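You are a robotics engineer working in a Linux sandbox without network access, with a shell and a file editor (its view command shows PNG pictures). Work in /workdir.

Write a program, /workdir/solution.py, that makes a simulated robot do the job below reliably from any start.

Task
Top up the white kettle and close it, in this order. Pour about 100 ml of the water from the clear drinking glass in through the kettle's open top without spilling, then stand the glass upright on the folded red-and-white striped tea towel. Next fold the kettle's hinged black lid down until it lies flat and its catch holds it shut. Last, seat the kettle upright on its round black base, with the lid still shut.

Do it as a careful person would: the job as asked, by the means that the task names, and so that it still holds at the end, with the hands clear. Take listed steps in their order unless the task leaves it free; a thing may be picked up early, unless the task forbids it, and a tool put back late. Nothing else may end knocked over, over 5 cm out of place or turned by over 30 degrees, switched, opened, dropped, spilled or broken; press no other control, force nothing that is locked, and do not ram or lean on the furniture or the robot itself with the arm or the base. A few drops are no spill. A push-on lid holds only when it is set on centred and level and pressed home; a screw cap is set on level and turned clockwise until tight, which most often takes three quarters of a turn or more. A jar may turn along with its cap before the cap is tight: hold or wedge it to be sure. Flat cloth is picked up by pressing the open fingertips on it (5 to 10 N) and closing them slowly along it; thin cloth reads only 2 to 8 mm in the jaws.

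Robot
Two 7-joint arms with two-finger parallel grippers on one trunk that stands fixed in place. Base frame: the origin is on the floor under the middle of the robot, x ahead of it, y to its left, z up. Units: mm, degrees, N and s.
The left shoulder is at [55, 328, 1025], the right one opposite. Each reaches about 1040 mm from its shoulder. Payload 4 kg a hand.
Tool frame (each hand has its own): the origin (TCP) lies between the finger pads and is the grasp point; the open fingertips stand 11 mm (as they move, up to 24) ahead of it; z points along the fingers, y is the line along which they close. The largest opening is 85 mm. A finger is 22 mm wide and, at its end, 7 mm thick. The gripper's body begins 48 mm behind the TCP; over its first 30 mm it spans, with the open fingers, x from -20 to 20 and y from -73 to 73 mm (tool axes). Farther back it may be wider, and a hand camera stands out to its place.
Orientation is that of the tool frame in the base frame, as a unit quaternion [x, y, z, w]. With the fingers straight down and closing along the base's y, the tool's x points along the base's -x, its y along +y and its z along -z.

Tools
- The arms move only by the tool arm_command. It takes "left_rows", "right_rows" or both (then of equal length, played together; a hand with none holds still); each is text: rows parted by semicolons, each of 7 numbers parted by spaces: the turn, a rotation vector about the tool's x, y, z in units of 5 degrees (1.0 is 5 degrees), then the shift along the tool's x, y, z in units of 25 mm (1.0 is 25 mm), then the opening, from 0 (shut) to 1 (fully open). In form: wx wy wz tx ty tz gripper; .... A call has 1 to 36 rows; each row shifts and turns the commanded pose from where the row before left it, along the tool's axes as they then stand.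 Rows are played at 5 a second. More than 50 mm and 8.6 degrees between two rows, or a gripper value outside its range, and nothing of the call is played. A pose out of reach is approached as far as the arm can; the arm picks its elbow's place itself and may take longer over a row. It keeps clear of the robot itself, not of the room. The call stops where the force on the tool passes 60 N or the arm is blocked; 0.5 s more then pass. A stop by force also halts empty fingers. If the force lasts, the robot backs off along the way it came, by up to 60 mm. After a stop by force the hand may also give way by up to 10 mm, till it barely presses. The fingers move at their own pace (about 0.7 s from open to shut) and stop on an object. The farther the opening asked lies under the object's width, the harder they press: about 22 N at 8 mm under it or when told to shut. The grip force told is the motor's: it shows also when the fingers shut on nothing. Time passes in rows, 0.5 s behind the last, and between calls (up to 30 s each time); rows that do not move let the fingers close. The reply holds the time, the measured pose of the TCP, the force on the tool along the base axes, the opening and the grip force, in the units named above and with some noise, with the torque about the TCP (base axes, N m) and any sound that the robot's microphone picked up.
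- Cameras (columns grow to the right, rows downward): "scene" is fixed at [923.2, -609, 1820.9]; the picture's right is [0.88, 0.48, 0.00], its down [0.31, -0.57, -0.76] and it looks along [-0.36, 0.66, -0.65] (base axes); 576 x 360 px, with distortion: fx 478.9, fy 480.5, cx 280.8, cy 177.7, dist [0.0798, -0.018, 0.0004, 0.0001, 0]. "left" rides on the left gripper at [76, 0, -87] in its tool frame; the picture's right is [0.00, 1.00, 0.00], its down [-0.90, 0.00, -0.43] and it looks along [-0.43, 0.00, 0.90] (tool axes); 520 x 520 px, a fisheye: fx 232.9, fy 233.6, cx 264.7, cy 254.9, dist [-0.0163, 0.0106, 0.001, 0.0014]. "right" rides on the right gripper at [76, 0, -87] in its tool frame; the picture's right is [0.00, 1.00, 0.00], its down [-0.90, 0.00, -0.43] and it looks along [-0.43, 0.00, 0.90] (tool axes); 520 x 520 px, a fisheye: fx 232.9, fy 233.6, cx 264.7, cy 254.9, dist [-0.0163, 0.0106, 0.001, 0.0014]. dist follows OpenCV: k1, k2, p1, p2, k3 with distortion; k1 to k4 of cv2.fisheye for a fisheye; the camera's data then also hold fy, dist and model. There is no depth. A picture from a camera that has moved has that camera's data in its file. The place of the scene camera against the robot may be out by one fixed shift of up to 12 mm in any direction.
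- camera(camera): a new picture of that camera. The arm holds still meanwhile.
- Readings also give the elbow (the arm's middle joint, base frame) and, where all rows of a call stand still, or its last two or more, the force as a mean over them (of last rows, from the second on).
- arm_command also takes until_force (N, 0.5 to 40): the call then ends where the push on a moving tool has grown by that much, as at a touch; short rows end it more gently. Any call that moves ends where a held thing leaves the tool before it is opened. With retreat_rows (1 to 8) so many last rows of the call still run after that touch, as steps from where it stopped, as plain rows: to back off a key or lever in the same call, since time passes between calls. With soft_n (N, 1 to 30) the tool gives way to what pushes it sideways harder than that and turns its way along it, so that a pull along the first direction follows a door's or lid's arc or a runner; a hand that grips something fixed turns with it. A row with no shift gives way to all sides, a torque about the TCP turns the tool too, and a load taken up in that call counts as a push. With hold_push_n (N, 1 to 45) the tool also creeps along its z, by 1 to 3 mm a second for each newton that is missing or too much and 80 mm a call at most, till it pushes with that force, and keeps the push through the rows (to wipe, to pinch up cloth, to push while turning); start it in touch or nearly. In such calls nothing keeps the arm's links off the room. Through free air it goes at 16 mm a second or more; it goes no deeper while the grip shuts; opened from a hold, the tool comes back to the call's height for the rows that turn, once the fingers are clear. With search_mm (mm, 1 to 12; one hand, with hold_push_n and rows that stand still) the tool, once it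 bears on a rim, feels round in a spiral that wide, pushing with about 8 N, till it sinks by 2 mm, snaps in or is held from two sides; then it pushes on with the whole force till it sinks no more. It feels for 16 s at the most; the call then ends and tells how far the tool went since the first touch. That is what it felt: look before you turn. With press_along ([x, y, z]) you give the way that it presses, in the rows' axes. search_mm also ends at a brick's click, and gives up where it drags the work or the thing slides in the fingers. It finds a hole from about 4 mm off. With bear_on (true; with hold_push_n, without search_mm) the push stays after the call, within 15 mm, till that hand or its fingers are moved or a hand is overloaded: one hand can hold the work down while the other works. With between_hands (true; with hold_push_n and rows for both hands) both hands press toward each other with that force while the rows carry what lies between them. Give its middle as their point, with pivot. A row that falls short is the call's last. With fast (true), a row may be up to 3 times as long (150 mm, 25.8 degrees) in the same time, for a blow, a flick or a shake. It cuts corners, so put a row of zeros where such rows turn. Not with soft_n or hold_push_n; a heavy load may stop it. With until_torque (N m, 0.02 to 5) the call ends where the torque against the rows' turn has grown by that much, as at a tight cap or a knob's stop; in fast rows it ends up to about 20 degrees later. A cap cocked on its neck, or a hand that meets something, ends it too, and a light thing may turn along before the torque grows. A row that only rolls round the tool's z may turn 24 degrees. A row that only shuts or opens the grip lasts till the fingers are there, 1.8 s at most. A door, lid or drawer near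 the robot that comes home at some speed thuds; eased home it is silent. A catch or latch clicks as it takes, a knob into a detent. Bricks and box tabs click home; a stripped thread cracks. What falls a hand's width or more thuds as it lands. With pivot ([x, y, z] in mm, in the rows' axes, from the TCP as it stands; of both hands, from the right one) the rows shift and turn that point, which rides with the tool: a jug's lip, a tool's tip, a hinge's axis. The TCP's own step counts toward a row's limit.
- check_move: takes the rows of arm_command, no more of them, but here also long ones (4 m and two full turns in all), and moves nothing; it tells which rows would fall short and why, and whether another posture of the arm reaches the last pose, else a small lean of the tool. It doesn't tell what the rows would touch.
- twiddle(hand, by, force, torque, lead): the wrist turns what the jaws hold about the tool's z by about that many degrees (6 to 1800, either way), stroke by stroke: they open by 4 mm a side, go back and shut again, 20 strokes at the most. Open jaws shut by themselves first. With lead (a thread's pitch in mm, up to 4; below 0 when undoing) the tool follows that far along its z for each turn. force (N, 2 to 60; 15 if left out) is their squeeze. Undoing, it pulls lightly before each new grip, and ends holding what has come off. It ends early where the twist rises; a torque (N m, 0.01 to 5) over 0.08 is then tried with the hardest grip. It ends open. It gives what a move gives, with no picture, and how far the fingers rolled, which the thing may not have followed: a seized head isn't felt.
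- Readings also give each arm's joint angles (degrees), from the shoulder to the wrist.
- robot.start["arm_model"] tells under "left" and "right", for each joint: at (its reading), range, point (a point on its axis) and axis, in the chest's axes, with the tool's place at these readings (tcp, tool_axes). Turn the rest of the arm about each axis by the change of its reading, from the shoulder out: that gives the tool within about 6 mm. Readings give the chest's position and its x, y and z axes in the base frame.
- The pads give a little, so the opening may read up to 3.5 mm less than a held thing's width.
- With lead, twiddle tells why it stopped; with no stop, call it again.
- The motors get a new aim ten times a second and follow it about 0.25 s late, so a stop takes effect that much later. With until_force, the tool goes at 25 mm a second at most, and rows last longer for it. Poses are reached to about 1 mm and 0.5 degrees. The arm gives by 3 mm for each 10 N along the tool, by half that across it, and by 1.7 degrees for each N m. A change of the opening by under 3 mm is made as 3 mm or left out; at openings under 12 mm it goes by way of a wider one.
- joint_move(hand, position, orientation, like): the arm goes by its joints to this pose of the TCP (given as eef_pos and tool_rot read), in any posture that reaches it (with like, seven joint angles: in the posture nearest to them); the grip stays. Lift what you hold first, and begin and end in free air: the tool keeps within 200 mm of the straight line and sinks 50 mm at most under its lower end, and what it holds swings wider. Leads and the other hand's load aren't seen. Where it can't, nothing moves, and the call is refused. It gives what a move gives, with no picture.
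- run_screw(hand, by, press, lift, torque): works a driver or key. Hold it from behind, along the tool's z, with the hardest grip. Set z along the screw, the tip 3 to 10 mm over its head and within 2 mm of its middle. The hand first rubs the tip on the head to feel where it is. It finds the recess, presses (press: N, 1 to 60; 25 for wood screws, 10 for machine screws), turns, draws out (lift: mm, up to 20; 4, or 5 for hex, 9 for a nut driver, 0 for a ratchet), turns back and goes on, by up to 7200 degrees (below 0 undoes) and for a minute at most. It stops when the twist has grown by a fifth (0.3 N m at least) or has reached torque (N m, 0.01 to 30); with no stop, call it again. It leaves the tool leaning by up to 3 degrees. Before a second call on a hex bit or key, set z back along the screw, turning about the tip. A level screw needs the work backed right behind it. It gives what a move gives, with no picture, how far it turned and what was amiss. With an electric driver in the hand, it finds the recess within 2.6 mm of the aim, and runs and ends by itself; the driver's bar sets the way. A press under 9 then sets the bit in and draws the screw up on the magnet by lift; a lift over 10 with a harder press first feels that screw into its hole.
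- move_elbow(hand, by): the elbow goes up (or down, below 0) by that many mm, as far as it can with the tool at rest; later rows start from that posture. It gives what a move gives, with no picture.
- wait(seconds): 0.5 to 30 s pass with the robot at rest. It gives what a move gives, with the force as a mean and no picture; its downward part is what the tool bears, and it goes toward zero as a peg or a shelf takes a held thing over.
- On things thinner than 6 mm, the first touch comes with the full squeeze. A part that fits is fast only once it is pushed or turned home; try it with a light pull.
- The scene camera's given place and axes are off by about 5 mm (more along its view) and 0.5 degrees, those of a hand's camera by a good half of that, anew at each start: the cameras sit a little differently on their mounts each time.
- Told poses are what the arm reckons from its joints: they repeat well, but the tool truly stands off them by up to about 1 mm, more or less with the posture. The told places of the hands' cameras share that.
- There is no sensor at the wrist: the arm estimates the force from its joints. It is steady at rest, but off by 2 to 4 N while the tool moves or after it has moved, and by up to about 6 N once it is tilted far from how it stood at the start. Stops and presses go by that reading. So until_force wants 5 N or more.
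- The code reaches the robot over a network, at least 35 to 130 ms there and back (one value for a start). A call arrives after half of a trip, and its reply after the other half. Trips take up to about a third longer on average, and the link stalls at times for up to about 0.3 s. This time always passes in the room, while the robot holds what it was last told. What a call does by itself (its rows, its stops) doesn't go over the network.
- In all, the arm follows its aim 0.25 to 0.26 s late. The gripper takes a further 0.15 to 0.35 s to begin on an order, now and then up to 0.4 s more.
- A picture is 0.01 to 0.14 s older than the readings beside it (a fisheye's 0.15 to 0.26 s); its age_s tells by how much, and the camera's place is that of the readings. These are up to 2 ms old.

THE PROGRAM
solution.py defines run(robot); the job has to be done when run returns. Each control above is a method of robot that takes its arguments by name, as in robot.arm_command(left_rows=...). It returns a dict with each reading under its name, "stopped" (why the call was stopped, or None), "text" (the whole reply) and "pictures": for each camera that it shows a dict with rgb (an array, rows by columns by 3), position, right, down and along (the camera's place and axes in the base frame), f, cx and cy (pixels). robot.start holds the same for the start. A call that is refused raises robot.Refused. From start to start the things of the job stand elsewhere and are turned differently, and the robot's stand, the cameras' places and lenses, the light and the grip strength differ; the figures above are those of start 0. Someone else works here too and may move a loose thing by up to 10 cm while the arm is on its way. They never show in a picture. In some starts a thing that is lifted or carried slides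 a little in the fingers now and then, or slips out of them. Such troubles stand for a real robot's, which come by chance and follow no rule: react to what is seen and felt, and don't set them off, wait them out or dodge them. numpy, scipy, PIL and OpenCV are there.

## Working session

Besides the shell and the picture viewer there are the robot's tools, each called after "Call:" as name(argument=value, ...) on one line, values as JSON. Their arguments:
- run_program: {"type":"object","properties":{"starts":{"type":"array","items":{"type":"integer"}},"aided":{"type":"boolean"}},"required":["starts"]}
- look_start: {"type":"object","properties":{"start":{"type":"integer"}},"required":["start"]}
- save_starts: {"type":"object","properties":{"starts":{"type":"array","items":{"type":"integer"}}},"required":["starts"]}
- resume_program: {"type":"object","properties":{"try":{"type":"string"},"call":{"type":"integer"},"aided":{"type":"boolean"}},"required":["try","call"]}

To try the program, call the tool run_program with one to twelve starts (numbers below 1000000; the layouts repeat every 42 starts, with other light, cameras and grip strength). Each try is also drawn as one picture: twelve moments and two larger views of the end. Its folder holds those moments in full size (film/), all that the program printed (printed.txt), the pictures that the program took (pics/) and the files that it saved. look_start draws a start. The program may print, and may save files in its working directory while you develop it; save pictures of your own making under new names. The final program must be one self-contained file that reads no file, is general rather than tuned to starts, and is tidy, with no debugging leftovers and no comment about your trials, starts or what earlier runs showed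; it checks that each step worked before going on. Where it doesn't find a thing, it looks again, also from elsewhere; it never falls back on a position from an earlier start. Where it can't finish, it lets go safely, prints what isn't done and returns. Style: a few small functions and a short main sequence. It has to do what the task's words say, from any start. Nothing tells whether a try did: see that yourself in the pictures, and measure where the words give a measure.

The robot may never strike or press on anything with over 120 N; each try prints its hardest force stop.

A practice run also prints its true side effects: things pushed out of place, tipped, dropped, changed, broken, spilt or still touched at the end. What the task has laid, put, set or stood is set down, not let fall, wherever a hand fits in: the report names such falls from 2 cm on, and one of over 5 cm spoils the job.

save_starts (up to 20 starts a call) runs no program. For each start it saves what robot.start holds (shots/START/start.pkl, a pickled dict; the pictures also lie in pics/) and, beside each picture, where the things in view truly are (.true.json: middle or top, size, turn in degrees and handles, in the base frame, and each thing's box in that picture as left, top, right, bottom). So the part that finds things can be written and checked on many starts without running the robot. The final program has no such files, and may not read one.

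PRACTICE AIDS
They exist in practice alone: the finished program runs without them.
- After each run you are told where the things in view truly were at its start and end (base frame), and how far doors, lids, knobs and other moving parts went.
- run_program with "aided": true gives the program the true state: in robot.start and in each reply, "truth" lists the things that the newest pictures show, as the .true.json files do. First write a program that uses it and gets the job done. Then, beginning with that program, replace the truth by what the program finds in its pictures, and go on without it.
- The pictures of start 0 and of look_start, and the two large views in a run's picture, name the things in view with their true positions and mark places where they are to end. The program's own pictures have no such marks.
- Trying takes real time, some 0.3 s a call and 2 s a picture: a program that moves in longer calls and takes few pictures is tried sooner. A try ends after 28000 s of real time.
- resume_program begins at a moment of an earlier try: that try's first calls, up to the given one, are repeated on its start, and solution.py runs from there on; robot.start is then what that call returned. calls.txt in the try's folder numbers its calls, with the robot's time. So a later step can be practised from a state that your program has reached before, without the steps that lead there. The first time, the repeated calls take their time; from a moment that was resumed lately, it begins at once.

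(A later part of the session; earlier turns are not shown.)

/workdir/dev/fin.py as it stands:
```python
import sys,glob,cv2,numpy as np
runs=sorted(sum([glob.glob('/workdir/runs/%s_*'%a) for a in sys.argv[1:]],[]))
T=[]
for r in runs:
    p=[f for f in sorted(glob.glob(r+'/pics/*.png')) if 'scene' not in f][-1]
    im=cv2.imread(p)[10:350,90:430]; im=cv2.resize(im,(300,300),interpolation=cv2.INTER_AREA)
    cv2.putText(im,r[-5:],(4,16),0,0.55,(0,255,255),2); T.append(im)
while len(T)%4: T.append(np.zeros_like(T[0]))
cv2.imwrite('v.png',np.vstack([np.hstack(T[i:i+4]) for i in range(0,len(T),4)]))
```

View /workdir/dev/v.png

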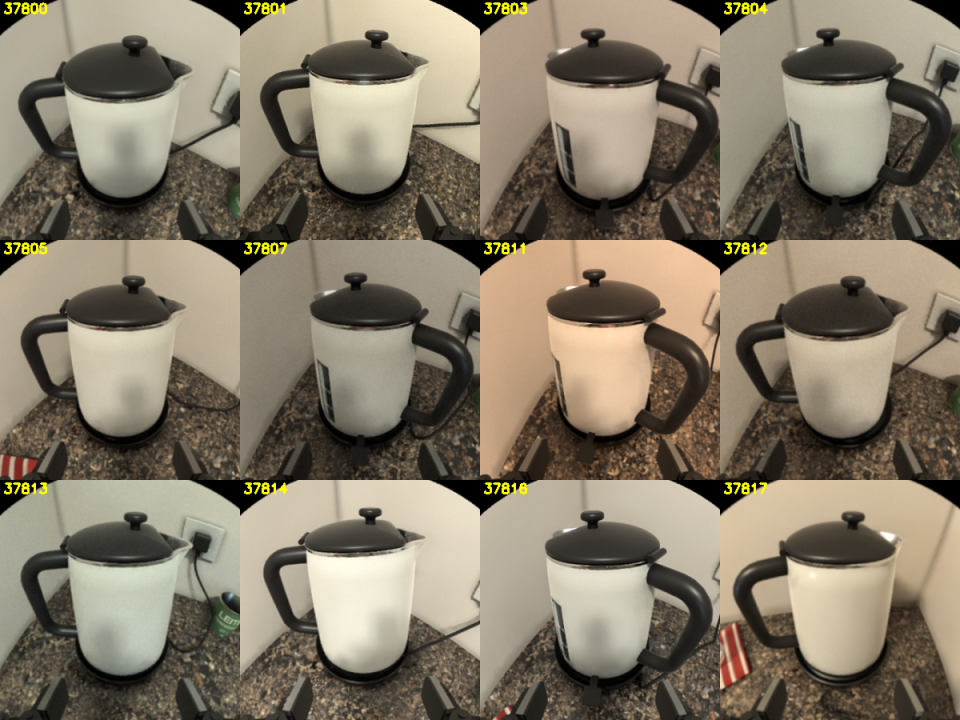

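Call:
run_program(starts=[37818,37819,37820,37821,37822,37824,37825,37826,37827,37828,37829,37830])

```text
start 37818: the program ran to its end; ended at 322 s after 226 calls; force stops 0; side effects: none; picture: runs/089_start37818/film.png
truly, at the start (base frame, mm): drinking glass middle [518.0, -46.0, 956.0], turned 11.0 degrees; kettle middle [768.0, -11.0, 1008.0], turned -140.0 degrees; folded tea towel middle [693.0, 315.0, 918.0], turned -62.0 degrees; kettle lid middle [752.0, -26.0, 1166.0], turned to 81.8 degrees (shut 0.0, open 82.0); kettle base top [928.0, 339.0, 927.0], turned -180.0 degrees
truly, at the end (base frame, mm): drinking glass middle [694.0, 316.0, 973.0], turned 6.0 degrees; kettle middle [927.0, 307.0, 1024.0], turned -89.0 degrees; folded tea towel middle [693.0, 315.0, 918.0], turned -62.0 degrees; kettle lid middle [928.0, 335.0, 1125.0], turned to -0.0 degrees (shut 0.0, open 82.0); kettle switch middle [831.0, 281.0, 948.0], turned to 0.0 degrees (shut 0.0, open 14.0); kettle base middle [928.0, 339.0, 921.0], turned -90.0 degrees; top kitchen unit drawer middle [725.0, 199.0, 787.0], slid to 0.0 (shut 0.0, open 475.0); kettle base cord middle [1052.0, 198.0, 942.0]; kettle base plug middle [1088.0, 140.0, 1080.0], turned -90.0 degrees; empty condensed milk tin middle [1030.0, 30.0, 951.0], turned -180.0 degrees; washing-up liquid cap middle [1008.0, -69.0, 1091.0], turned -90.0 degrees; bottle of washing-up liquid middle [1008.0, -69.0, 1002.0], turned -90.0 degrees; second kitchen unit drawer middle [725.0, 199.0, 642.0], slid to 0.0 (shut 0.0, open 475.0)
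truly, parts that move: kettle lid turns from 0 (shut) to 82 (open) degrees: 81.8 at the start, -0 to 81.8 on the way, -0 at the end; kettle switch turns from 0 (shut) to 14 (open) degrees: 0 at the start, 0 to 0 on the way, 0 at the end; top kitchen unit drawer slides from 0 (shut) to 475 (open) mm: 0 at the start, 0 to 0 on the way, 0 at the end; second kitchen unit drawer slides from 0 (shut) to 475 (open) mm: 0 at the start, 0 to 0 on the way, 0 at the end; tap spout turns from 0 (shut) to 60 (open) degrees: 0 at the start, 0 to 0 on the way, 0 at the end
About 100 ml were poured.
All done.

start 37819: the program ran to its end; ended at 406 s after 285 calls; force stops 0; side effects: none; picture: runs/089_start37819/film.png
truly, at the start (base frame, mm): drinking glass middle [583.0, -50.0, 956.0], turned -73.0 degrees; kettle middle [862.0, 134.0, 1008.0], turned 179.0 degrees; folded tea towel middle [613.0, 432.0, 918.0], turned -84.0 degrees; kettle lid middle [840.0, 134.0, 1166.0], turned to 81.8 degrees (shut 0.0, open 82.0); kettle base top [866.0, 367.0, 927.0], turned 97.0 degrees
truly, at the end (base frame, mm): drinking glass middle [614.0, 435.0, 973.0], turned -16.0 degrees; kettle middle [853.0, 341.0, 1024.0], turned -112.0 degrees; folded tea towel middle [613.0, 432.0, 918.0], turned -84.0 degrees; kettle lid middle [864.0, 367.0, 1125.0], turned to -0.0 degrees (shut 0.0, open 82.0); kettle base top [866.0, 367.0, 927.0], turned 97.0 degrees; kettle switch middle [755.0, 354.0, 948.0], turned to 0.0 degrees (shut 0.0, open 14.0); kettle base middle [866.0, 367.0, 921.0], turned -173.0 degrees; kettle base cord middle [958.0, 207.0, 968.0]; top kitchen unit drawer middle [725.0, 249.0, 787.0], slid to 0.0 (shut 0.0, open 475.0);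 kettle base plug middle [1088.0, 190.0, 1080.0], turned -90.0 degrees; empty condensed milk tin middle [1030.0, 80.0, 951.0], turned -180.0 degrees; second kitchen unit drawer middle [725.0, 249.0, 642.0], slid to 0.0 (shut 0.0, open 475.0); washing-up liquid cap middle [1008.0, -19.0, 1091.0], turned -90.0 degrees
truly, parts that move: kettle lid turns from 0 (shut) to 82 (open) degrees: 81.8 at the start, -0 to 81.9 on the way, -0 at the end; kettle switch turns from 0 (shut) to 14 (open) degrees: 0 at the start, 0 to 0 on the way, 0 at the end; top kitchen unit drawer slides from 0 (shut) to 475 (open) mm: 0 at the start, 0 to 0 on the way, 0 at the end; tap spout turns from 0 (shut) to 60 (open) degrees: 0 at the start, 0 to 0 on the way, 0 at the end; second kitchen unit drawer slides from 0 (shut) to 475 (open) mm: 0 at the start, 0 to 0 on the way, 0 at the end
About 93 ml were poured.
All done.

start 37820: the program ran to its end; ended at 325 s after 213 calls; force stops 0; side effects: none; picture: runs/089_start37820/film.png
truly, at the start (base frame, mm): drinking glass middle [519.0, 1.0, 956.0], turned -90.0 degrees; kettle middle [728.0, -64.0, 1008.0], turned -126.0 degrees; folded tea towel middle [604.0, 387.0, 918.0], turned 52.0 degrees; kettle lid middle [716.0, -82.0, 1166.0], turned to 81.8 degrees (shut 0.0, open 82.0); kettle base top [891.0, 343.0, 927.0], turned 148.0 degrees
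truly, at the end (base frame, mm): drinking glass middle [601.0, 384.0, 973.0], turned -80.0 degrees; kettle middle [878.0, 315.0, 1024.0], turned -113.0 degrees; folded tea towel middle [604.0, 387.0, 918.0], turned 52.0 degrees; kettle lid middle [889.0, 340.0, 1125.0], turned to -0.0 degrees (shut 0.0, open 82.0); kettle base top [891.0, 343.0, 927.0], turned 148.0 degrees; kettle switch middle [780.0, 330.0, 948.0], turned to 0.0 degrees (shut 0.0, open 14.0); kettle base middle [891.0, 343.0, 921.0], turned -122.0 degrees; top kitchen unit drawer middle [725.0, 199.0, 787.0], slid to 0.0 (shut 0.0, open 475.0); kettle base cord middle [1018.0, 172.0, 943.0]; kettle base plug middle [1088.0, 140.0, 1080.0], turned -90.0 degrees; empty condensed milk tin middle [1030.0, 30.0, 951.0], turned -180.0 degrees; second kitchen unit drawer middle [725.0, 199.0, 642.0], slid to 0.0 (shut 0.0, open 475.0)
truly, parts that move: kettle lid turns from 0 (shut) to 82 (open) degrees: 81.8 at the start, -0 to 81.8 on the way, -0 at the end; kettle switch turns from 0 (shut) to 14 (open) degrees: 0 at the start, 0 to 0 on the way, 0 at the end; top kitchen unit drawer slides from 0 (shut) to 475 (open) mm: 0 at the start, 0 to 0 on the way, 0 at the end; second kitchen unit drawer slides from 0 (shut) to 475 (open) mm: 0 at the start, 0 to 0 on the way, 0 at the end; tap spout turns from 0 (shut) to 60 (open) degrees: 0 at the start, 0 to 0 on the way, 0 at the end
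About 102 ml were poured.
All done.

start 37821: the program ran to its end; ended at 500 s after 366 calls; force stops 0; side effects: none; picture: runs/089_start37821/film.png
truly, at the start (base frame, mm): drinking glass middle [684.0, -66.0, 956.0], turned -125.0 degrees; kettle middle [804.0, 105.0, 1008.0], turned 177.0 degrees; folded tea towel middle [694.0, 406.0, 918.0], turned -80.0 degrees; kettle lid middle [782.0, 106.0, 1166.0], turned to 81.8 degrees (shut 0.0, open 82.0); kettle base top [963.0, 348.0, 927.0], turned 179.0 degrees
truly, at the end (base frame, mm): drinking glass middle [694.0, 406.0, 973.0], turned -101.0 degrees; kettle middle [952.0, 380.0, 1024.0], turned 112.0 degrees; folded tea towel middle [694.0, 406.0, 918.0], turned -80.0 degrees; kettle lid middle [962.0, 354.0, 1125.0], turned to -0.0 degrees (shut 0.0, open 82.0); kettle base middle [963.0, 348.0, 921.0], turned -91.0 degrees; top kitchen unit drawer middle [775.0, 249.0, 787.0], slid to 0.0 (shut 0.0, open 475.0); kettle base cord middle [1100.0, 218.0, 943.0]; kettle base plug middle [1138.0, 190.0, 1080.0], turned -90.0 degrees; empty condensed milk tin middle [1080.0, 80.0, 951.0], turned -180.0 degrees; washing-up liquid cap middle [1058.0, -19.0, 1091.0], turned -90.0 degrees; bottle of washing-up liquid middle [1058.0, -19.0, 1002.0], turned -90.0 degrees; second kitchen unit drawer middle [775.0, 249.0, 642.0], slid to 0.0 (shut 0.0, open 475.0)
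truly, parts that move: kettle lid turns from 0 (shut) to 82 (open) degrees: 81.8 at the start, -0 to 81.9 on the way, -0 at the end; kettle switch turns from 0 (shut) to 14 (open) degrees: 0 at the start, 0 to 0 on the way, 0 at the end; top kitchen unit drawer slides from 0 (shut) to 475 (open) mm: 0 at the start, 0 to 0 on the way, 0 at the end; second kitchen unit drawer slides from 0 (shut) to 475 (open) mm: 0 at the start, 0 to 0 on the way, 0 at the end
About 95 ml were poured.
All done.

start 37822: the program ran to its end; ended at 341 s after 228 calls; force stops 0; side effects: none; picture: runs/089_start37822/film.png
truly, at the start (base frame, mm): drinking glass middle [535.0, 380.0, 956.0], turned -1.0 degrees; kettle middle [577.0, 609.0, 1008.0], turned 105.0 degrees; folded tea towel middle [339.0, 456.0, 918.0], turned 28.0 degrees; kettle lid middle [571.0, 630.0, 1166.0], turned to 81.8 degrees (shut 0.0, open 82.0); kettle base top [480.0, 868.0, 927.0], turned 34.0 degrees; top kitchen unit drawer middle [408.0, 618.0, 787.0], slid to 0.0 (shut 0.0, open 475.0)
truly, at the end (base frame, mm): drinking glass middle [337.0, 454.0, 973.0], turned 10.0 degrees; kettle middle [460.0, 870.0, 1027.0], turned 176.0 degrees; folded tea towel middle [339.0, 456.0, 918.0], turned 29.0 degrees; kettle lid middle [486.0, 873.0, 1128.0], turned to -0.0 degrees (shut 0.0, open 82.0); kettle base cord middle [566.0, 820.0, 958.0]; kettle base middle [494.0, 864.0, 921.0], turned 132.0 degrees; kettle base plug middle [705.0, 833.0, 1080.0], turned -45.0 degrees; empty condensed milk tin middle [742.0, 714.0, 951.0], turned -135.0 degrees; top kitchen unit drawer middle [408.0, 618.0, 787.0], slid to 0.0 (shut 0.0, open 475.0); washing-up liquid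 cap middle [797.0, 629.0, 1091.0], turned -45.0 degrees; bottle of washing-up liquid middle [797.0, 629.0, 1002.0], turned -45.0 degrees
truly, parts that move: kettle lid turns from 0 (shut) to 82 (open) degrees: 81.8 at the start, -0 to 81.8 on the way, -0 at the end; top kitchen unit drawer slides from 0 (shut) to 475 (open) mm: 0 at the start, 0 to 0 on the way, 0 at the end; kettle switch turns from 0 (shut) to 14 (open) degrees: 0 at the start, 0 to 0 on the way, 0 at the end; tap spout turns from 0 (shut) to 60 (open) degrees: 0 at the start, 0 to 0 on the way, 0 at the end; second kitchen unit drawer slides from 0 (shut) to 475 (open) mm: 0 at the start, 0 to 0 on the way, 0 at the end
About 101 ml were poured.
All done.

start 37824: the program ran to its end; ended at 428 s after 287 calls; force stops 0; side effects: none; picture: runs/089_start37824/film.png
truly, at the start (base frame, mm): drinking glass middle [661.0, 49.0, 956.0], turned 30.0 degrees; kettle middle [893.0, 59.0, 1008.0], turned -102.0 degrees; folded tea towel middle [654.0, 354.0, 918.0], turned 117.0 degrees; kettle lid middle [889.0, 38.0, 1166.0], turned to 81.8 degrees (shut 0.0, open 82.0); kettle base top [943.0, 360.0, 927.0], turned 62.0 degrees
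truly, at the end (base frame, mm): drinking glass middle [651.0, 350.0, 973.0], turned 46.0 degrees; kettle middle [939.0, 331.0, 1024.0], turned -99.0 degrees; folded tea towel middle [654.0, 354.0, 918.0], turned 117.0 degrees; kettle lid middle [944.0, 358.0, 1125.0], turned to -0.0 degrees (shut 0.0, open 82.0); kettle switch middle [840.0, 322.0, 948.0], turned to 0.0 degrees (shut 0.0, open 14.0); kettle base middle [943.0, 360.0, 921.0], turned 152.0 degrees; kettle base cord middle [999.0, 209.0, 978.0]; top kitchen unit drawer middle [775.0, 199.0, 787.0], slid to 0.0 (shut 0.0, open 475.0); kettle base plug middle [1138.0, 140.0, 1080.0], turned -90.0 degrees; empty condensed milk tin middle [1080.0, 30.0, 951.0], turned -180.0 degrees; second kitchen unit drawer middle [775.0, 199.0, 642.0], slid to 0.0 (shut 0.0, open 475.0)
truly, parts that move: kettle lid turns from 0 (shut) to 82 (open) degrees: 81.8 at the start, -0 to 81.9 on the way, -0 at the end; kettle switch turns from 0 (shut) to 14 (open) degrees: 0 at the start, 0 to 0 on the way, 0 at the end; top kitchen unit drawer slides from 0 (shut) to 475 (open) mm: 0 at the start, 0 to 0 on the way, 0 at the end; second kitchen unit drawer slides from 0 (shut) to 475 (open) mm: 0 at the start, 0 to 0 on the way, 0 at the end
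About 96 ml were poured.
All done.

start 37825: the program ran to its end; ended at 318 s after 219 calls; force stops 0; side effects: none; picture: runs/089_start37825/film.png
truly, at the start (base frame, mm): drinking glass middle [550.0, -88.0, 956.0], turned 119.0 degrees; kettle middle [791.0, -33.0, 1008.0], turned 74.0 degrees; folded tea towel middle [618.0, 363.0, 918.0], turned -79.0 degrees; kettle lid middle [796.0, -12.0, 1166.0], turned to 81.8 degrees (shut 0.0, open 82.0); kettle base top [953.0, 325.0, 927.0], turned -95.0 degrees
truly, at the end (base frame, mm): drinking glass middle [615.0, 358.0, 973.0], turned 131.0 degrees; kettle middle [939.0, 343.0, 1027.0], turned 127.0 degrees; folded tea towel middle [618.0, 363.0, 918.0], turned -79.0 degrees; kettle lid middle [950.0, 320.0, 1128.0], turned to -0.0 degrees (shut 0.0, open 82.0); kettle base middle [966.0, 315.0, 921.0], turned -13.0 degrees; kettle base cord middle [1032.0, 260.0, 957.0]; kettle base plug middle [1088.0, 140.0, 1080.0], turned -90.0 degrees; top kitchen unit drawer middle [725.0, 199.0, 787.0], slid to 0.0 (shut 0.0, open 475.0); empty condensed milk tin middle [1030.0, 30.0, 951.0], turned -180.0 degrees; washing-up liquid cap middle [1008.0, -69.0, 1091.0], turned -90.0 degrees; bottle of washing-up liquid middle [1008.0, -69.0, 1002.0], turned -90.0 degrees
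truly, parts that move: kettle lid turns from 0 (shut) to 82 (open) degrees: 81.8 at the start, -0 to 81.8 on the way, -0 at the end; top kitchen unit drawer slides from 0 (shut) to 475 (open) mm: 0 at the start, 0 to 0 on the way, 0 at the end; tap spout turns from 0 (shut) to 60 (open) degrees: 0 at the start, 0 to 0 on the way, 0 at the end; second kitchen unit drawer slides from 0 (shut) to 475 (open) mm: 0 at the start, 0 to 0 on the way, 0 at the end; kettle switch turns from 0 (shut) to 14 (open) degrees: 0 at the start, 0 to 0 on the way, 0 at the end
About 97 ml were poured.
All done.

start 37826: the program ran to its end; ended at 416 s after 280 calls; force stops 0; side effects: none; picture: runs/089_start37826/film.png
truly, at the start (base frame, mm): drinking glass middle [455.0, -486.0, 956.0], turned -147.0 degrees; kettle middle [635.0, -585.0, 1008.0], turned -148.0 degrees; folded tea towel middle [544.0, -330.0, 918.0], turned -48.0 degrees; kettle lid middle [617.0, -597.0, 1166.0], turned to 81.8 degrees (shut 0.0, open 82.0); kettle base top [868.0, -479.0, 927.0], turned 178.0 degrees; kettle switch middle [564.0, -515.0, 932.0], turned to 0.0 degrees (shut 0.0, open 14.0); door lever middle [8.0, 660.0, 1021.0], turned to -0.0 degrees (shut 0.0, open 40.0); top kitchen unit drawer middle [618.0, -408.0, 787.0], slid to 0.0 (shut 0.0, open 475.0)
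truly, at the end (base frame, mm): drinking glass middle [545.0, -329.0, 973.0], turned 111.0 degrees; kettle middle [837.0, -492.0, 1024.0], turned -156.0 degrees; folded tea towel middle [544.0, -330.0, 918.0], turned -48.0 degrees; kettle lid middle [862.0, -481.0, 1125.0], turned to -0.0 degrees (shut 0.0, open 82.0); kettle switch middle [775.0, -413.0, 948.0], turned to 0.0 degrees (shut 0.0, open 14.0); kettle base middle [867.0, -480.0, 921.0], turned -94.0 degrees; kettle base cord middle [877.0, -614.0, 952.0]; kettle base plug middle [833.0, -705.0, 1080.0], turned -135.0 degrees; door lever middle [8.0, 660.0, 1021.0], turned to -0.0 degrees (shut 0.0, open 40.0); empty condensed milk tin middle [714.0, -742.0, 951.0], turned 135.0 degrees
truly, parts that move: kettle lid turns from 0 (shut) to 82 (open) degrees: 81.8 at the start, -0 to 81.8 on the way, -0 at the end; kettle switch turns from 0 (shut) to 14 (open) degrees: 0 at the start, 0 to 0 on the way, 0 at the end; door lever turns from 0 (shut) to 40 (open) degrees: -0 at the start, -0 to -0 on the way, -0 at the end; top kitchen unit drawer slides from 0 (shut) to 475 (open) mm: 0 at the start, 0 to 0 on the way, 0 at the end; second kitchen unit drawer slides from 0 (shut) to 475 (open) mm: 0 at the start, 0 to 0 on the way, 0 at the end; tap spout turns from 0 (shut) to 60 (open) degrees: 0 at the start, 0 to 0 on the way, 0 at the end
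About 101 ml were poured.
All done.

start 37827: the program ran to its end; ended at 420 s after 296 calls; force stops 0; side effects: none; picture: runs/089_start37827/film.png
truly, at the start (base frame, mm): drinking glass middle [913.0, -94.0, 956.0], turned 20.0 degrees; kettle middle [844.0, 81.0, 1008.0], turned -177.0 degrees; folded tea towel middle [570.0, 314.0, 918.0], turned -165.0 degrees; kettle lid middle [822.0, 80.0, 1166.0], turned to 81.8 degrees (shut 0.0, open 82.0); kettle base top [953.0, 324.0, 927.0], turned -107.0 degrees
truly, at the end (base frame, mm): drinking glass middle [570.0, 314.0, 973.0], turned 59.0 degrees; kettle middle [934.0, 348.0, 1024.0], turned 123.0 degrees; folded tea towel middle [570.0, 314.0, 918.0], turned -165.0 degrees; kettle lid middle [949.0, 325.0, 1125.0], turned to -0.0 degrees (shut 0.0, open 82.0); kettle base middle [953.0, 324.0, 921.0], turned -17.0 degrees; kettle base cord middle [1048.0, 277.0, 962.0]; kettle base plug middle [1088.0, 140.0, 1080.0], turned -90.0 degrees; top kitchen unit drawer middle [725.0, 199.0, 787.0], slid to 0.0 (shut 0.0, open 475.0); empty condensed milk tin middle [1030.0, 30.0, 951.0], turned -180.0 degrees; washing-up liquid cap middle [1008.0, -69.0, 1091.0], turned -90.0 degrees; bottle of washing-up liquid middle [1008.0, -69.0, 1002.0], turned -90.0 degrees; second kitchen unit drawer middle [725.0, 199.0, 642.0], slid to 0.0 (shut 0.0, open 475.0)
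truly, parts that move: kettle lid turns from 0 (shut) to 82 (open) degrees: 81.8 at the start, -0 to 82 on the way, -0 at the end; kettle switch turns from 0 (shut) to 14 (open) degrees: 0 at the start, 0 to 0 on the way, 0 at the end; top kitchen unit drawer slides from 0 (shut) to 475 (open) mm: 0 at the start, 0 to 0 on the way, 0 at the end; tap spout turns from 0 (shut) to 60 (open) degrees: 0 at the start, 0 to 0 on the way, 0 at the end; second kitchen unit drawer slides from 0 (shut) to 475 (open) mm: 0 at the start, 0 to 0 on the way, 0 at the end; tap lever turns from 0 (shut) to 40 (open) degrees: -0 at the start, -0 to -0 on the way, -0 at the end
About 98 ml were poured.
All done.

start 37828: the program ran to its end; ended at 377 s after 247 calls; force stops 0; side effects: none; picture: runs/089_start37828/film.png
truly, at the start (base frame, mm): drinking glass middle [603.0, -60.0, 956.0], turned -107.0 degrees; kettle middle [868.0, 70.0, 1008.0], turned -92.0 degrees; folded tea towel middle [613.0, 208.0, 918.0], turned -32.0 degrees; kettle lid middle [868.0, 48.0, 1166.0], turned to 81.8 degrees (shut 0.0, open 82.0); kettle base top [867.0, 369.0, 927.0], turned 171.0 degrees
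truly, at the end (base frame, mm): drinking glass middle [612.0, 208.0, 973.0], turned -107.0 degrees; kettle middle [858.0, 340.0, 1024.0], turned -105.0 degrees; folded tea towel middle [613.0, 208.0, 918.0], turned -32.0 degrees; kettle lid middle [866.0, 366.0, 1125.0], turned to -0.0 degrees (shut 0.0, open 82.0); kettle base top [867.0, 369.0, 927.0], turned 171.0 degrees; kettle switch middle [758.0, 342.0, 948.0], turned to 0.0 degrees (shut 0.0, open 14.0); kettle base middle [867.0, 369.0, 921.0], turned -99.0 degrees; top kitchen unit drawer middle [725.0, 199.0, 787.0], slid to 0.0 (shut 0.0, open 475.0); kettle base cord middle [1019.0, 215.0, 946.0]; kettle base plug middle [1088.0, 140.0, 1080.0], turned -90.0 degrees; empty condensed milk tin middle [1030.0, 30.0, 951.0], turned -180.0 degrees; second kitchen unit drawer middle [725.0, 199.0, 642.0], slid to 0.0 (shut 0.0, open 475.0)
truly, parts that move: kettle lid turns from 0 (shut) to 82 (open) degrees: 81.8 at the start, -0 to 81.9 on the way, -0 at the end; kettle switch turns from 0 (shut) to 14 (open) degrees: 0 at the start, 0 to 0 on the way, 0 at the end; top kitchen unit drawer slides from 0 (shut) to 475 (open) mm: 0 at the start, 0 to 0 on the way, 0 at the end; tap spout turns from 0 (shut) to 60 (open) degrees: 0 at the start, 0 to 0 on the way, 0 at the end; second kitchen unit drawer slides from 0 (shut) to 475 (open) mm: 0 at the start, 0 to 0 on the way, 0 at the end
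About 100 ml were poured.
All done.

start 37829: the program ran to its end; ended at 509 s after 348 calls; force stops 0; side effects: none; picture: runs/089_start37829/film.png
truly, at the start (base frame, mm): drinking glass middle [777.0, -70.0, 956.0], turned -91.0 degrees; kettle middle [893.0, 109.0, 1008.0], turned -102.0 degrees; folded tea towel middle [662.0, 445.0, 918.0], turned 31.0 degrees; kettle lid middle [889.0, 88.0, 1166.0], turned to 81.8 degrees (shut 0.0, open 82.0); kettle base top [921.0, 383.0, 927.0], turned 86.0 degrees
truly, at the end (base frame, mm): drinking glass middle [659.0, 441.0, 973.0], turned -10.0 degrees; kettle middle [897.0, 403.0, 1024.0], turned 141.0 degrees; folded tea towel middle [662.0, 445.0, 918.0], turned 31.0 degrees; kettle lid middle [919.0, 385.0, 1125.0], turned to -0.0 degrees (shut 0.0, open 82.0); kettle base middle [921.0, 383.0, 921.0], turned 176.0 degrees; kettle base cord middle [1001.0, 224.0, 972.0]; top kitchen unit drawer middle [775.0, 249.0, 787.0], slid to 0.0 (shut 0.0, open 475.0); kettle base plug middle [1138.0, 190.0, 1080.0], turned -90.0 degrees; empty condensed milk tin middle [1080.0, 80.0, 951.0], turned -180.0 degrees; washing-up liquid cap middle [1058.0, -19.0, 1091.0], turned -90.0 degrees; bottle of washing-up liquid middle [1058.0, -19.0, 1002.0], turned -90.0 degrees; second kitchen unit drawer middle [775.0, 249.0, 642.0], slid to 0.0 (shut 0.0, open 475.0)
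truly, parts that move: kettle lid turns from 0 (shut) to 82 (open) degrees: 81.8 at the start, -0 to 81.9 on the way, -0 at the end; kettle switch turns from 0 (shut) to 14 (open) degrees: 0 at the start, 0 to 0 on the way, 0 at the end; top kitchen unit drawer slides from 0 (shut) to 475 (open) mm: 0 at the start, 0 to 0 on the way, 0 at the end; second kitchen unit drawer slides from 0 (shut) to 475 (open) mm: 0 at the start, 0 to 0 on the way, 0 at the end; tap spout turns from 0 (shut) to 60 (open) degrees: 0 at the start, 0 to 0 on the way, 0 at the end
About 98 ml were poured.
All done.

start 37830: the program ran to its end; ended at 358 s after 246 calls; force stops 0; side effects: none; picture: runs/089_start37830/film.png
truly, at the start (base frame, mm): drinking glass middle [594.0, -36.0, 956.0], turned -6.0 degrees; kettle middle [819.0, 106.0, 1008.0], turned -169.0 degrees; folded tea towel middle [599.0, 393.0, 918.0], turned 21.0 degrees; kettle lid middle [798.0, 101.0, 1166.0], turned to 81.8 degrees (shut 0.0, open 82.0); kettle base top [845.0, 345.0, 927.0], turned 92.0 degrees
truly, at the end (base frame, mm): drinking glass middle [596.0, 391.0, 973.0], turned 80.0 degrees; kettle middle [837.0, 316.0, 1024.0], turned -107.0 degrees; folded tea towel middle [599.0, 393.0, 918.0], turned 21.0 degrees; kettle lid middle [846.0, 342.0, 1125.0], turned to -0.0 degrees (shut 0.0, open 82.0); kettle base top [845.0, 345.0, 927.0], turned 92.0 degrees; kettle switch middle [738.0, 321.0, 948.0], turned to 0.0 degrees (shut 0.0, open 14.0); kettle base middle [845.0, 345.0, 921.0], turned -178.0 degrees; kettle base cord middle [947.0, 182.0, 972.0]; top kitchen unit drawer middle [725.0, 199.0, 787.0], slid to 0.0 (shut 0.0, open 475.0); kettle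 base plug middle [1088.0, 140.0, 1080.0], turned -90.0 degrees; empty condensed milk tin middle [1030.0, 30.0, 951.0], turned -180.0 degrees; second kitchen unit drawer middle [725.0, 199.0, 642.0], slid to 0.0 (shut 0.0, open 475.0)
truly, parts that move: kettle lid turns from 0 (shut) to 82 (open) degrees: 81.8 at the start, -0 to 81.9 on the way, -0 at the end; kettle switch turns from 0 (shut) to 14 (open) degrees: 0 at the start, 0 to 0 on the way, 0 at the end; top kitchen unit drawer slides from 0 (shut) to 475 (open) mm: 0 at the start, 0 to 0 on the way, 0 at the end; second kitchen unit drawer slides from 0 (shut) to 475 (open) mm: 0 at the start, 0 to 0 on the way, 0 at the end; tap spout turns from 0 (shut) to 60 (open) degrees: 0 at the start, 0 to 0 on the way, 0 at the end
About 101 ml were poured.
All done.
```

```bash
cd /workdir/dev; cmp ../solution.py final_088.py && echo same; wc ../solution.py; python fin.py 089; ls -la v.png
```

```text
same
 1644  9717 77919 ../solution.py
-rw-r--r-- 1 agent agent 1610571 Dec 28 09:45 v.png
```

View /workdir/dev/v.png

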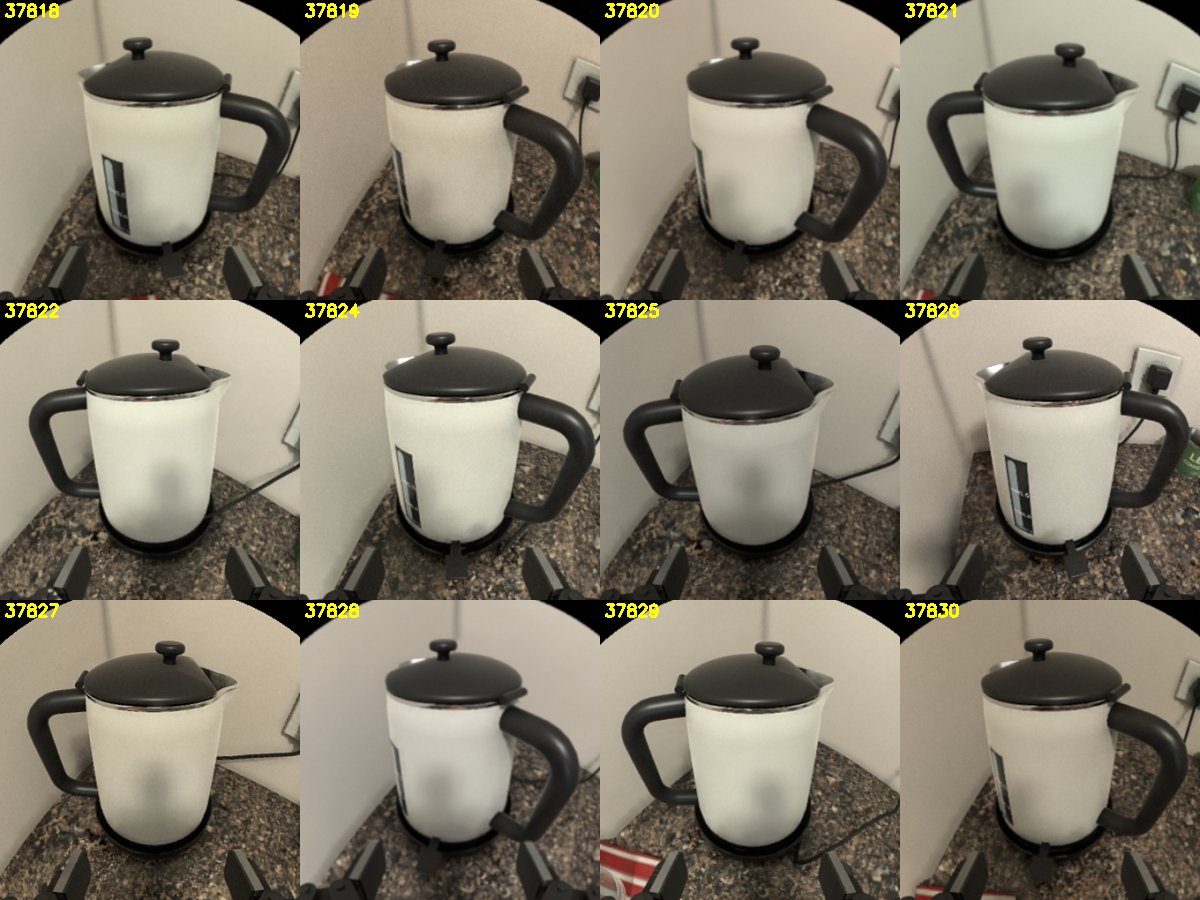

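```bash
cd /workdir; ls dev | head -150
```

```text
a1.py
a10.py
a11.py
a12.py
a13.py
a14.py
a2.py
a3.py
a4.py
a5.py
a6.py
a7.py
a8.py
a9.py
aid.py
b1.py
b10.py
b2.py
b3.py
b4.py
b5.py
b6.py
b7.py
b8.py
b9.py
base.py
bf.pkl
bs.pkl
c1.py
c10.py
c11.py
c12.py
c13.py
c14.py
c2.py
c3.py
c3b.py
c4.py
c5.py
c6.py
c7.py
c8.py
c9.py
c9s.py
carry.pkl
dbg.py
dbg2.py
dbg3.py
dbg4.py
devw.py
ds.py
e1.py
e10.py
e2.py
e3.py
e4.py
e5.py
e6.py
e7.py
e8.py
e9.py
ed.py
fail5.pkl
fin.pkl
fin.py
final_068.py
final_085.py
final_088.py
g1.py
h1.py
h10.py
h11.py
h12.py
h13.py
h14.py
h15.py
h15_0.pkl
h15_1.pkl
h15b.py
h16.py
h16b.py
h17.py
h1_0.txt
h1_1.txt
h2.py
h3.py
h4.py
h5.py
h6.py
h7.py
h8.py
h8_0.pkl
h8_1.pkl
h9.py
hang.py
hang2.py
i1.py
i2.py
i3.py
i4.py
i5.py
i6.py
i7.py
j1.py
j10.py
j11.py
j12.py
j13.py
j14.py
j15.py
j16.pkl
j16.py
j17.pkl
j17.py
j18.py
j19.py
j2.pkl
j2.py
j20.py
j21.py
j22.py
j23.py
j3.py
j4.py
j5.py
j6.py
j7.pkl
j7.py
j8.py
j9.py
j9a.pkl
j9b.pkl
j9c.pkl
k0.pkl
k1.pkl
k1.py
k10.py
k11.py
k12.py
k13.py
k14.py
k2.py
k3.py
k4.py
k5.py
k6.py
k7.py
k8.pkl
k8.py
k9.py
```

```bash
cd /workdir; ls shots/0 shots/0/pics; cat shots/0/pics/*scene*.true.json | head -150; ls runs | tail -30; ls runs/089_start37822; cat runs/089_start37822/printed.txt
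```

```text
shots/0:
pics
start.pkl

shots/0/pics:
000_left.json
000_left.png
000_left.true.json
000_right.json
000_right.png
000_right.true.json
000_scene.json
000_scene.png
000_scene.true.json
{"time_s": 0.0, "things": [{"name": "drinking glass", "centre": [615.0, -91.0, 956.0], "size": [79.0, 79.0, 92.0], "yaw": 109.0, "tilt": 0, "foot_top_z": [910.0, 1002.0], "box": [255, 267, 293, 322]}, {"name": "kettle", "centre": [823.0, 133.0, 1008.0], "size": [219.0, 156.0, 196.0], "yaw": -12.0, "tilt": 0, "foot_top_z": [910.0, 1106.0], "handles": [[914.0, 114.0, 1023.0]], "box": [354, 187, 458, 294]}, {"name": "folded tea towel", "centre": [562.0, 224.0, 918.0], "size": [158.0, 164.0, 17.0], "yaw": 54.0, "tilt": 0, "foot_top_z": [909.0, 927.0], "box": [277, 183, 355, 239]}, {"name": "kettle lid", "centre": [844.0, 129.0, 1166.0], "handles": [[865.0, 124.0, 1186.0]], "moves": "turns", "axis": [0.2, 0.98, 0.0], "pivot": [852.0, 127.0, 1109.0], "now": 81.8, "shut_open": [0.0, 82.0], "box": [414, 167, 446, 224]}, {"name": "kettle base", "top": [959.0, 317.0, 927.0], "size": [20.0, 20.0], "yaw": -64.0}]}087_start33623
087_start33634
087_start33637
087_start33638
087_start33639
087_start33640
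088_start37800
088_start37801
088_start37803
088_start37804
088_start37805
088_start37807
088_start37811
088_start37812
088_start37813
088_start37814
088_start37816
088_start37817
089_start37818
089_start37819
089_start37820
089_start37821
089_start37822
089_start37824
089_start37825
089_start37826
089_start37827
089_start37828
089_start37829
089_start37830
calls.txt
film
film.png
pics
printed.txt
solution.py
About 101 ml were poured.
All done.
```

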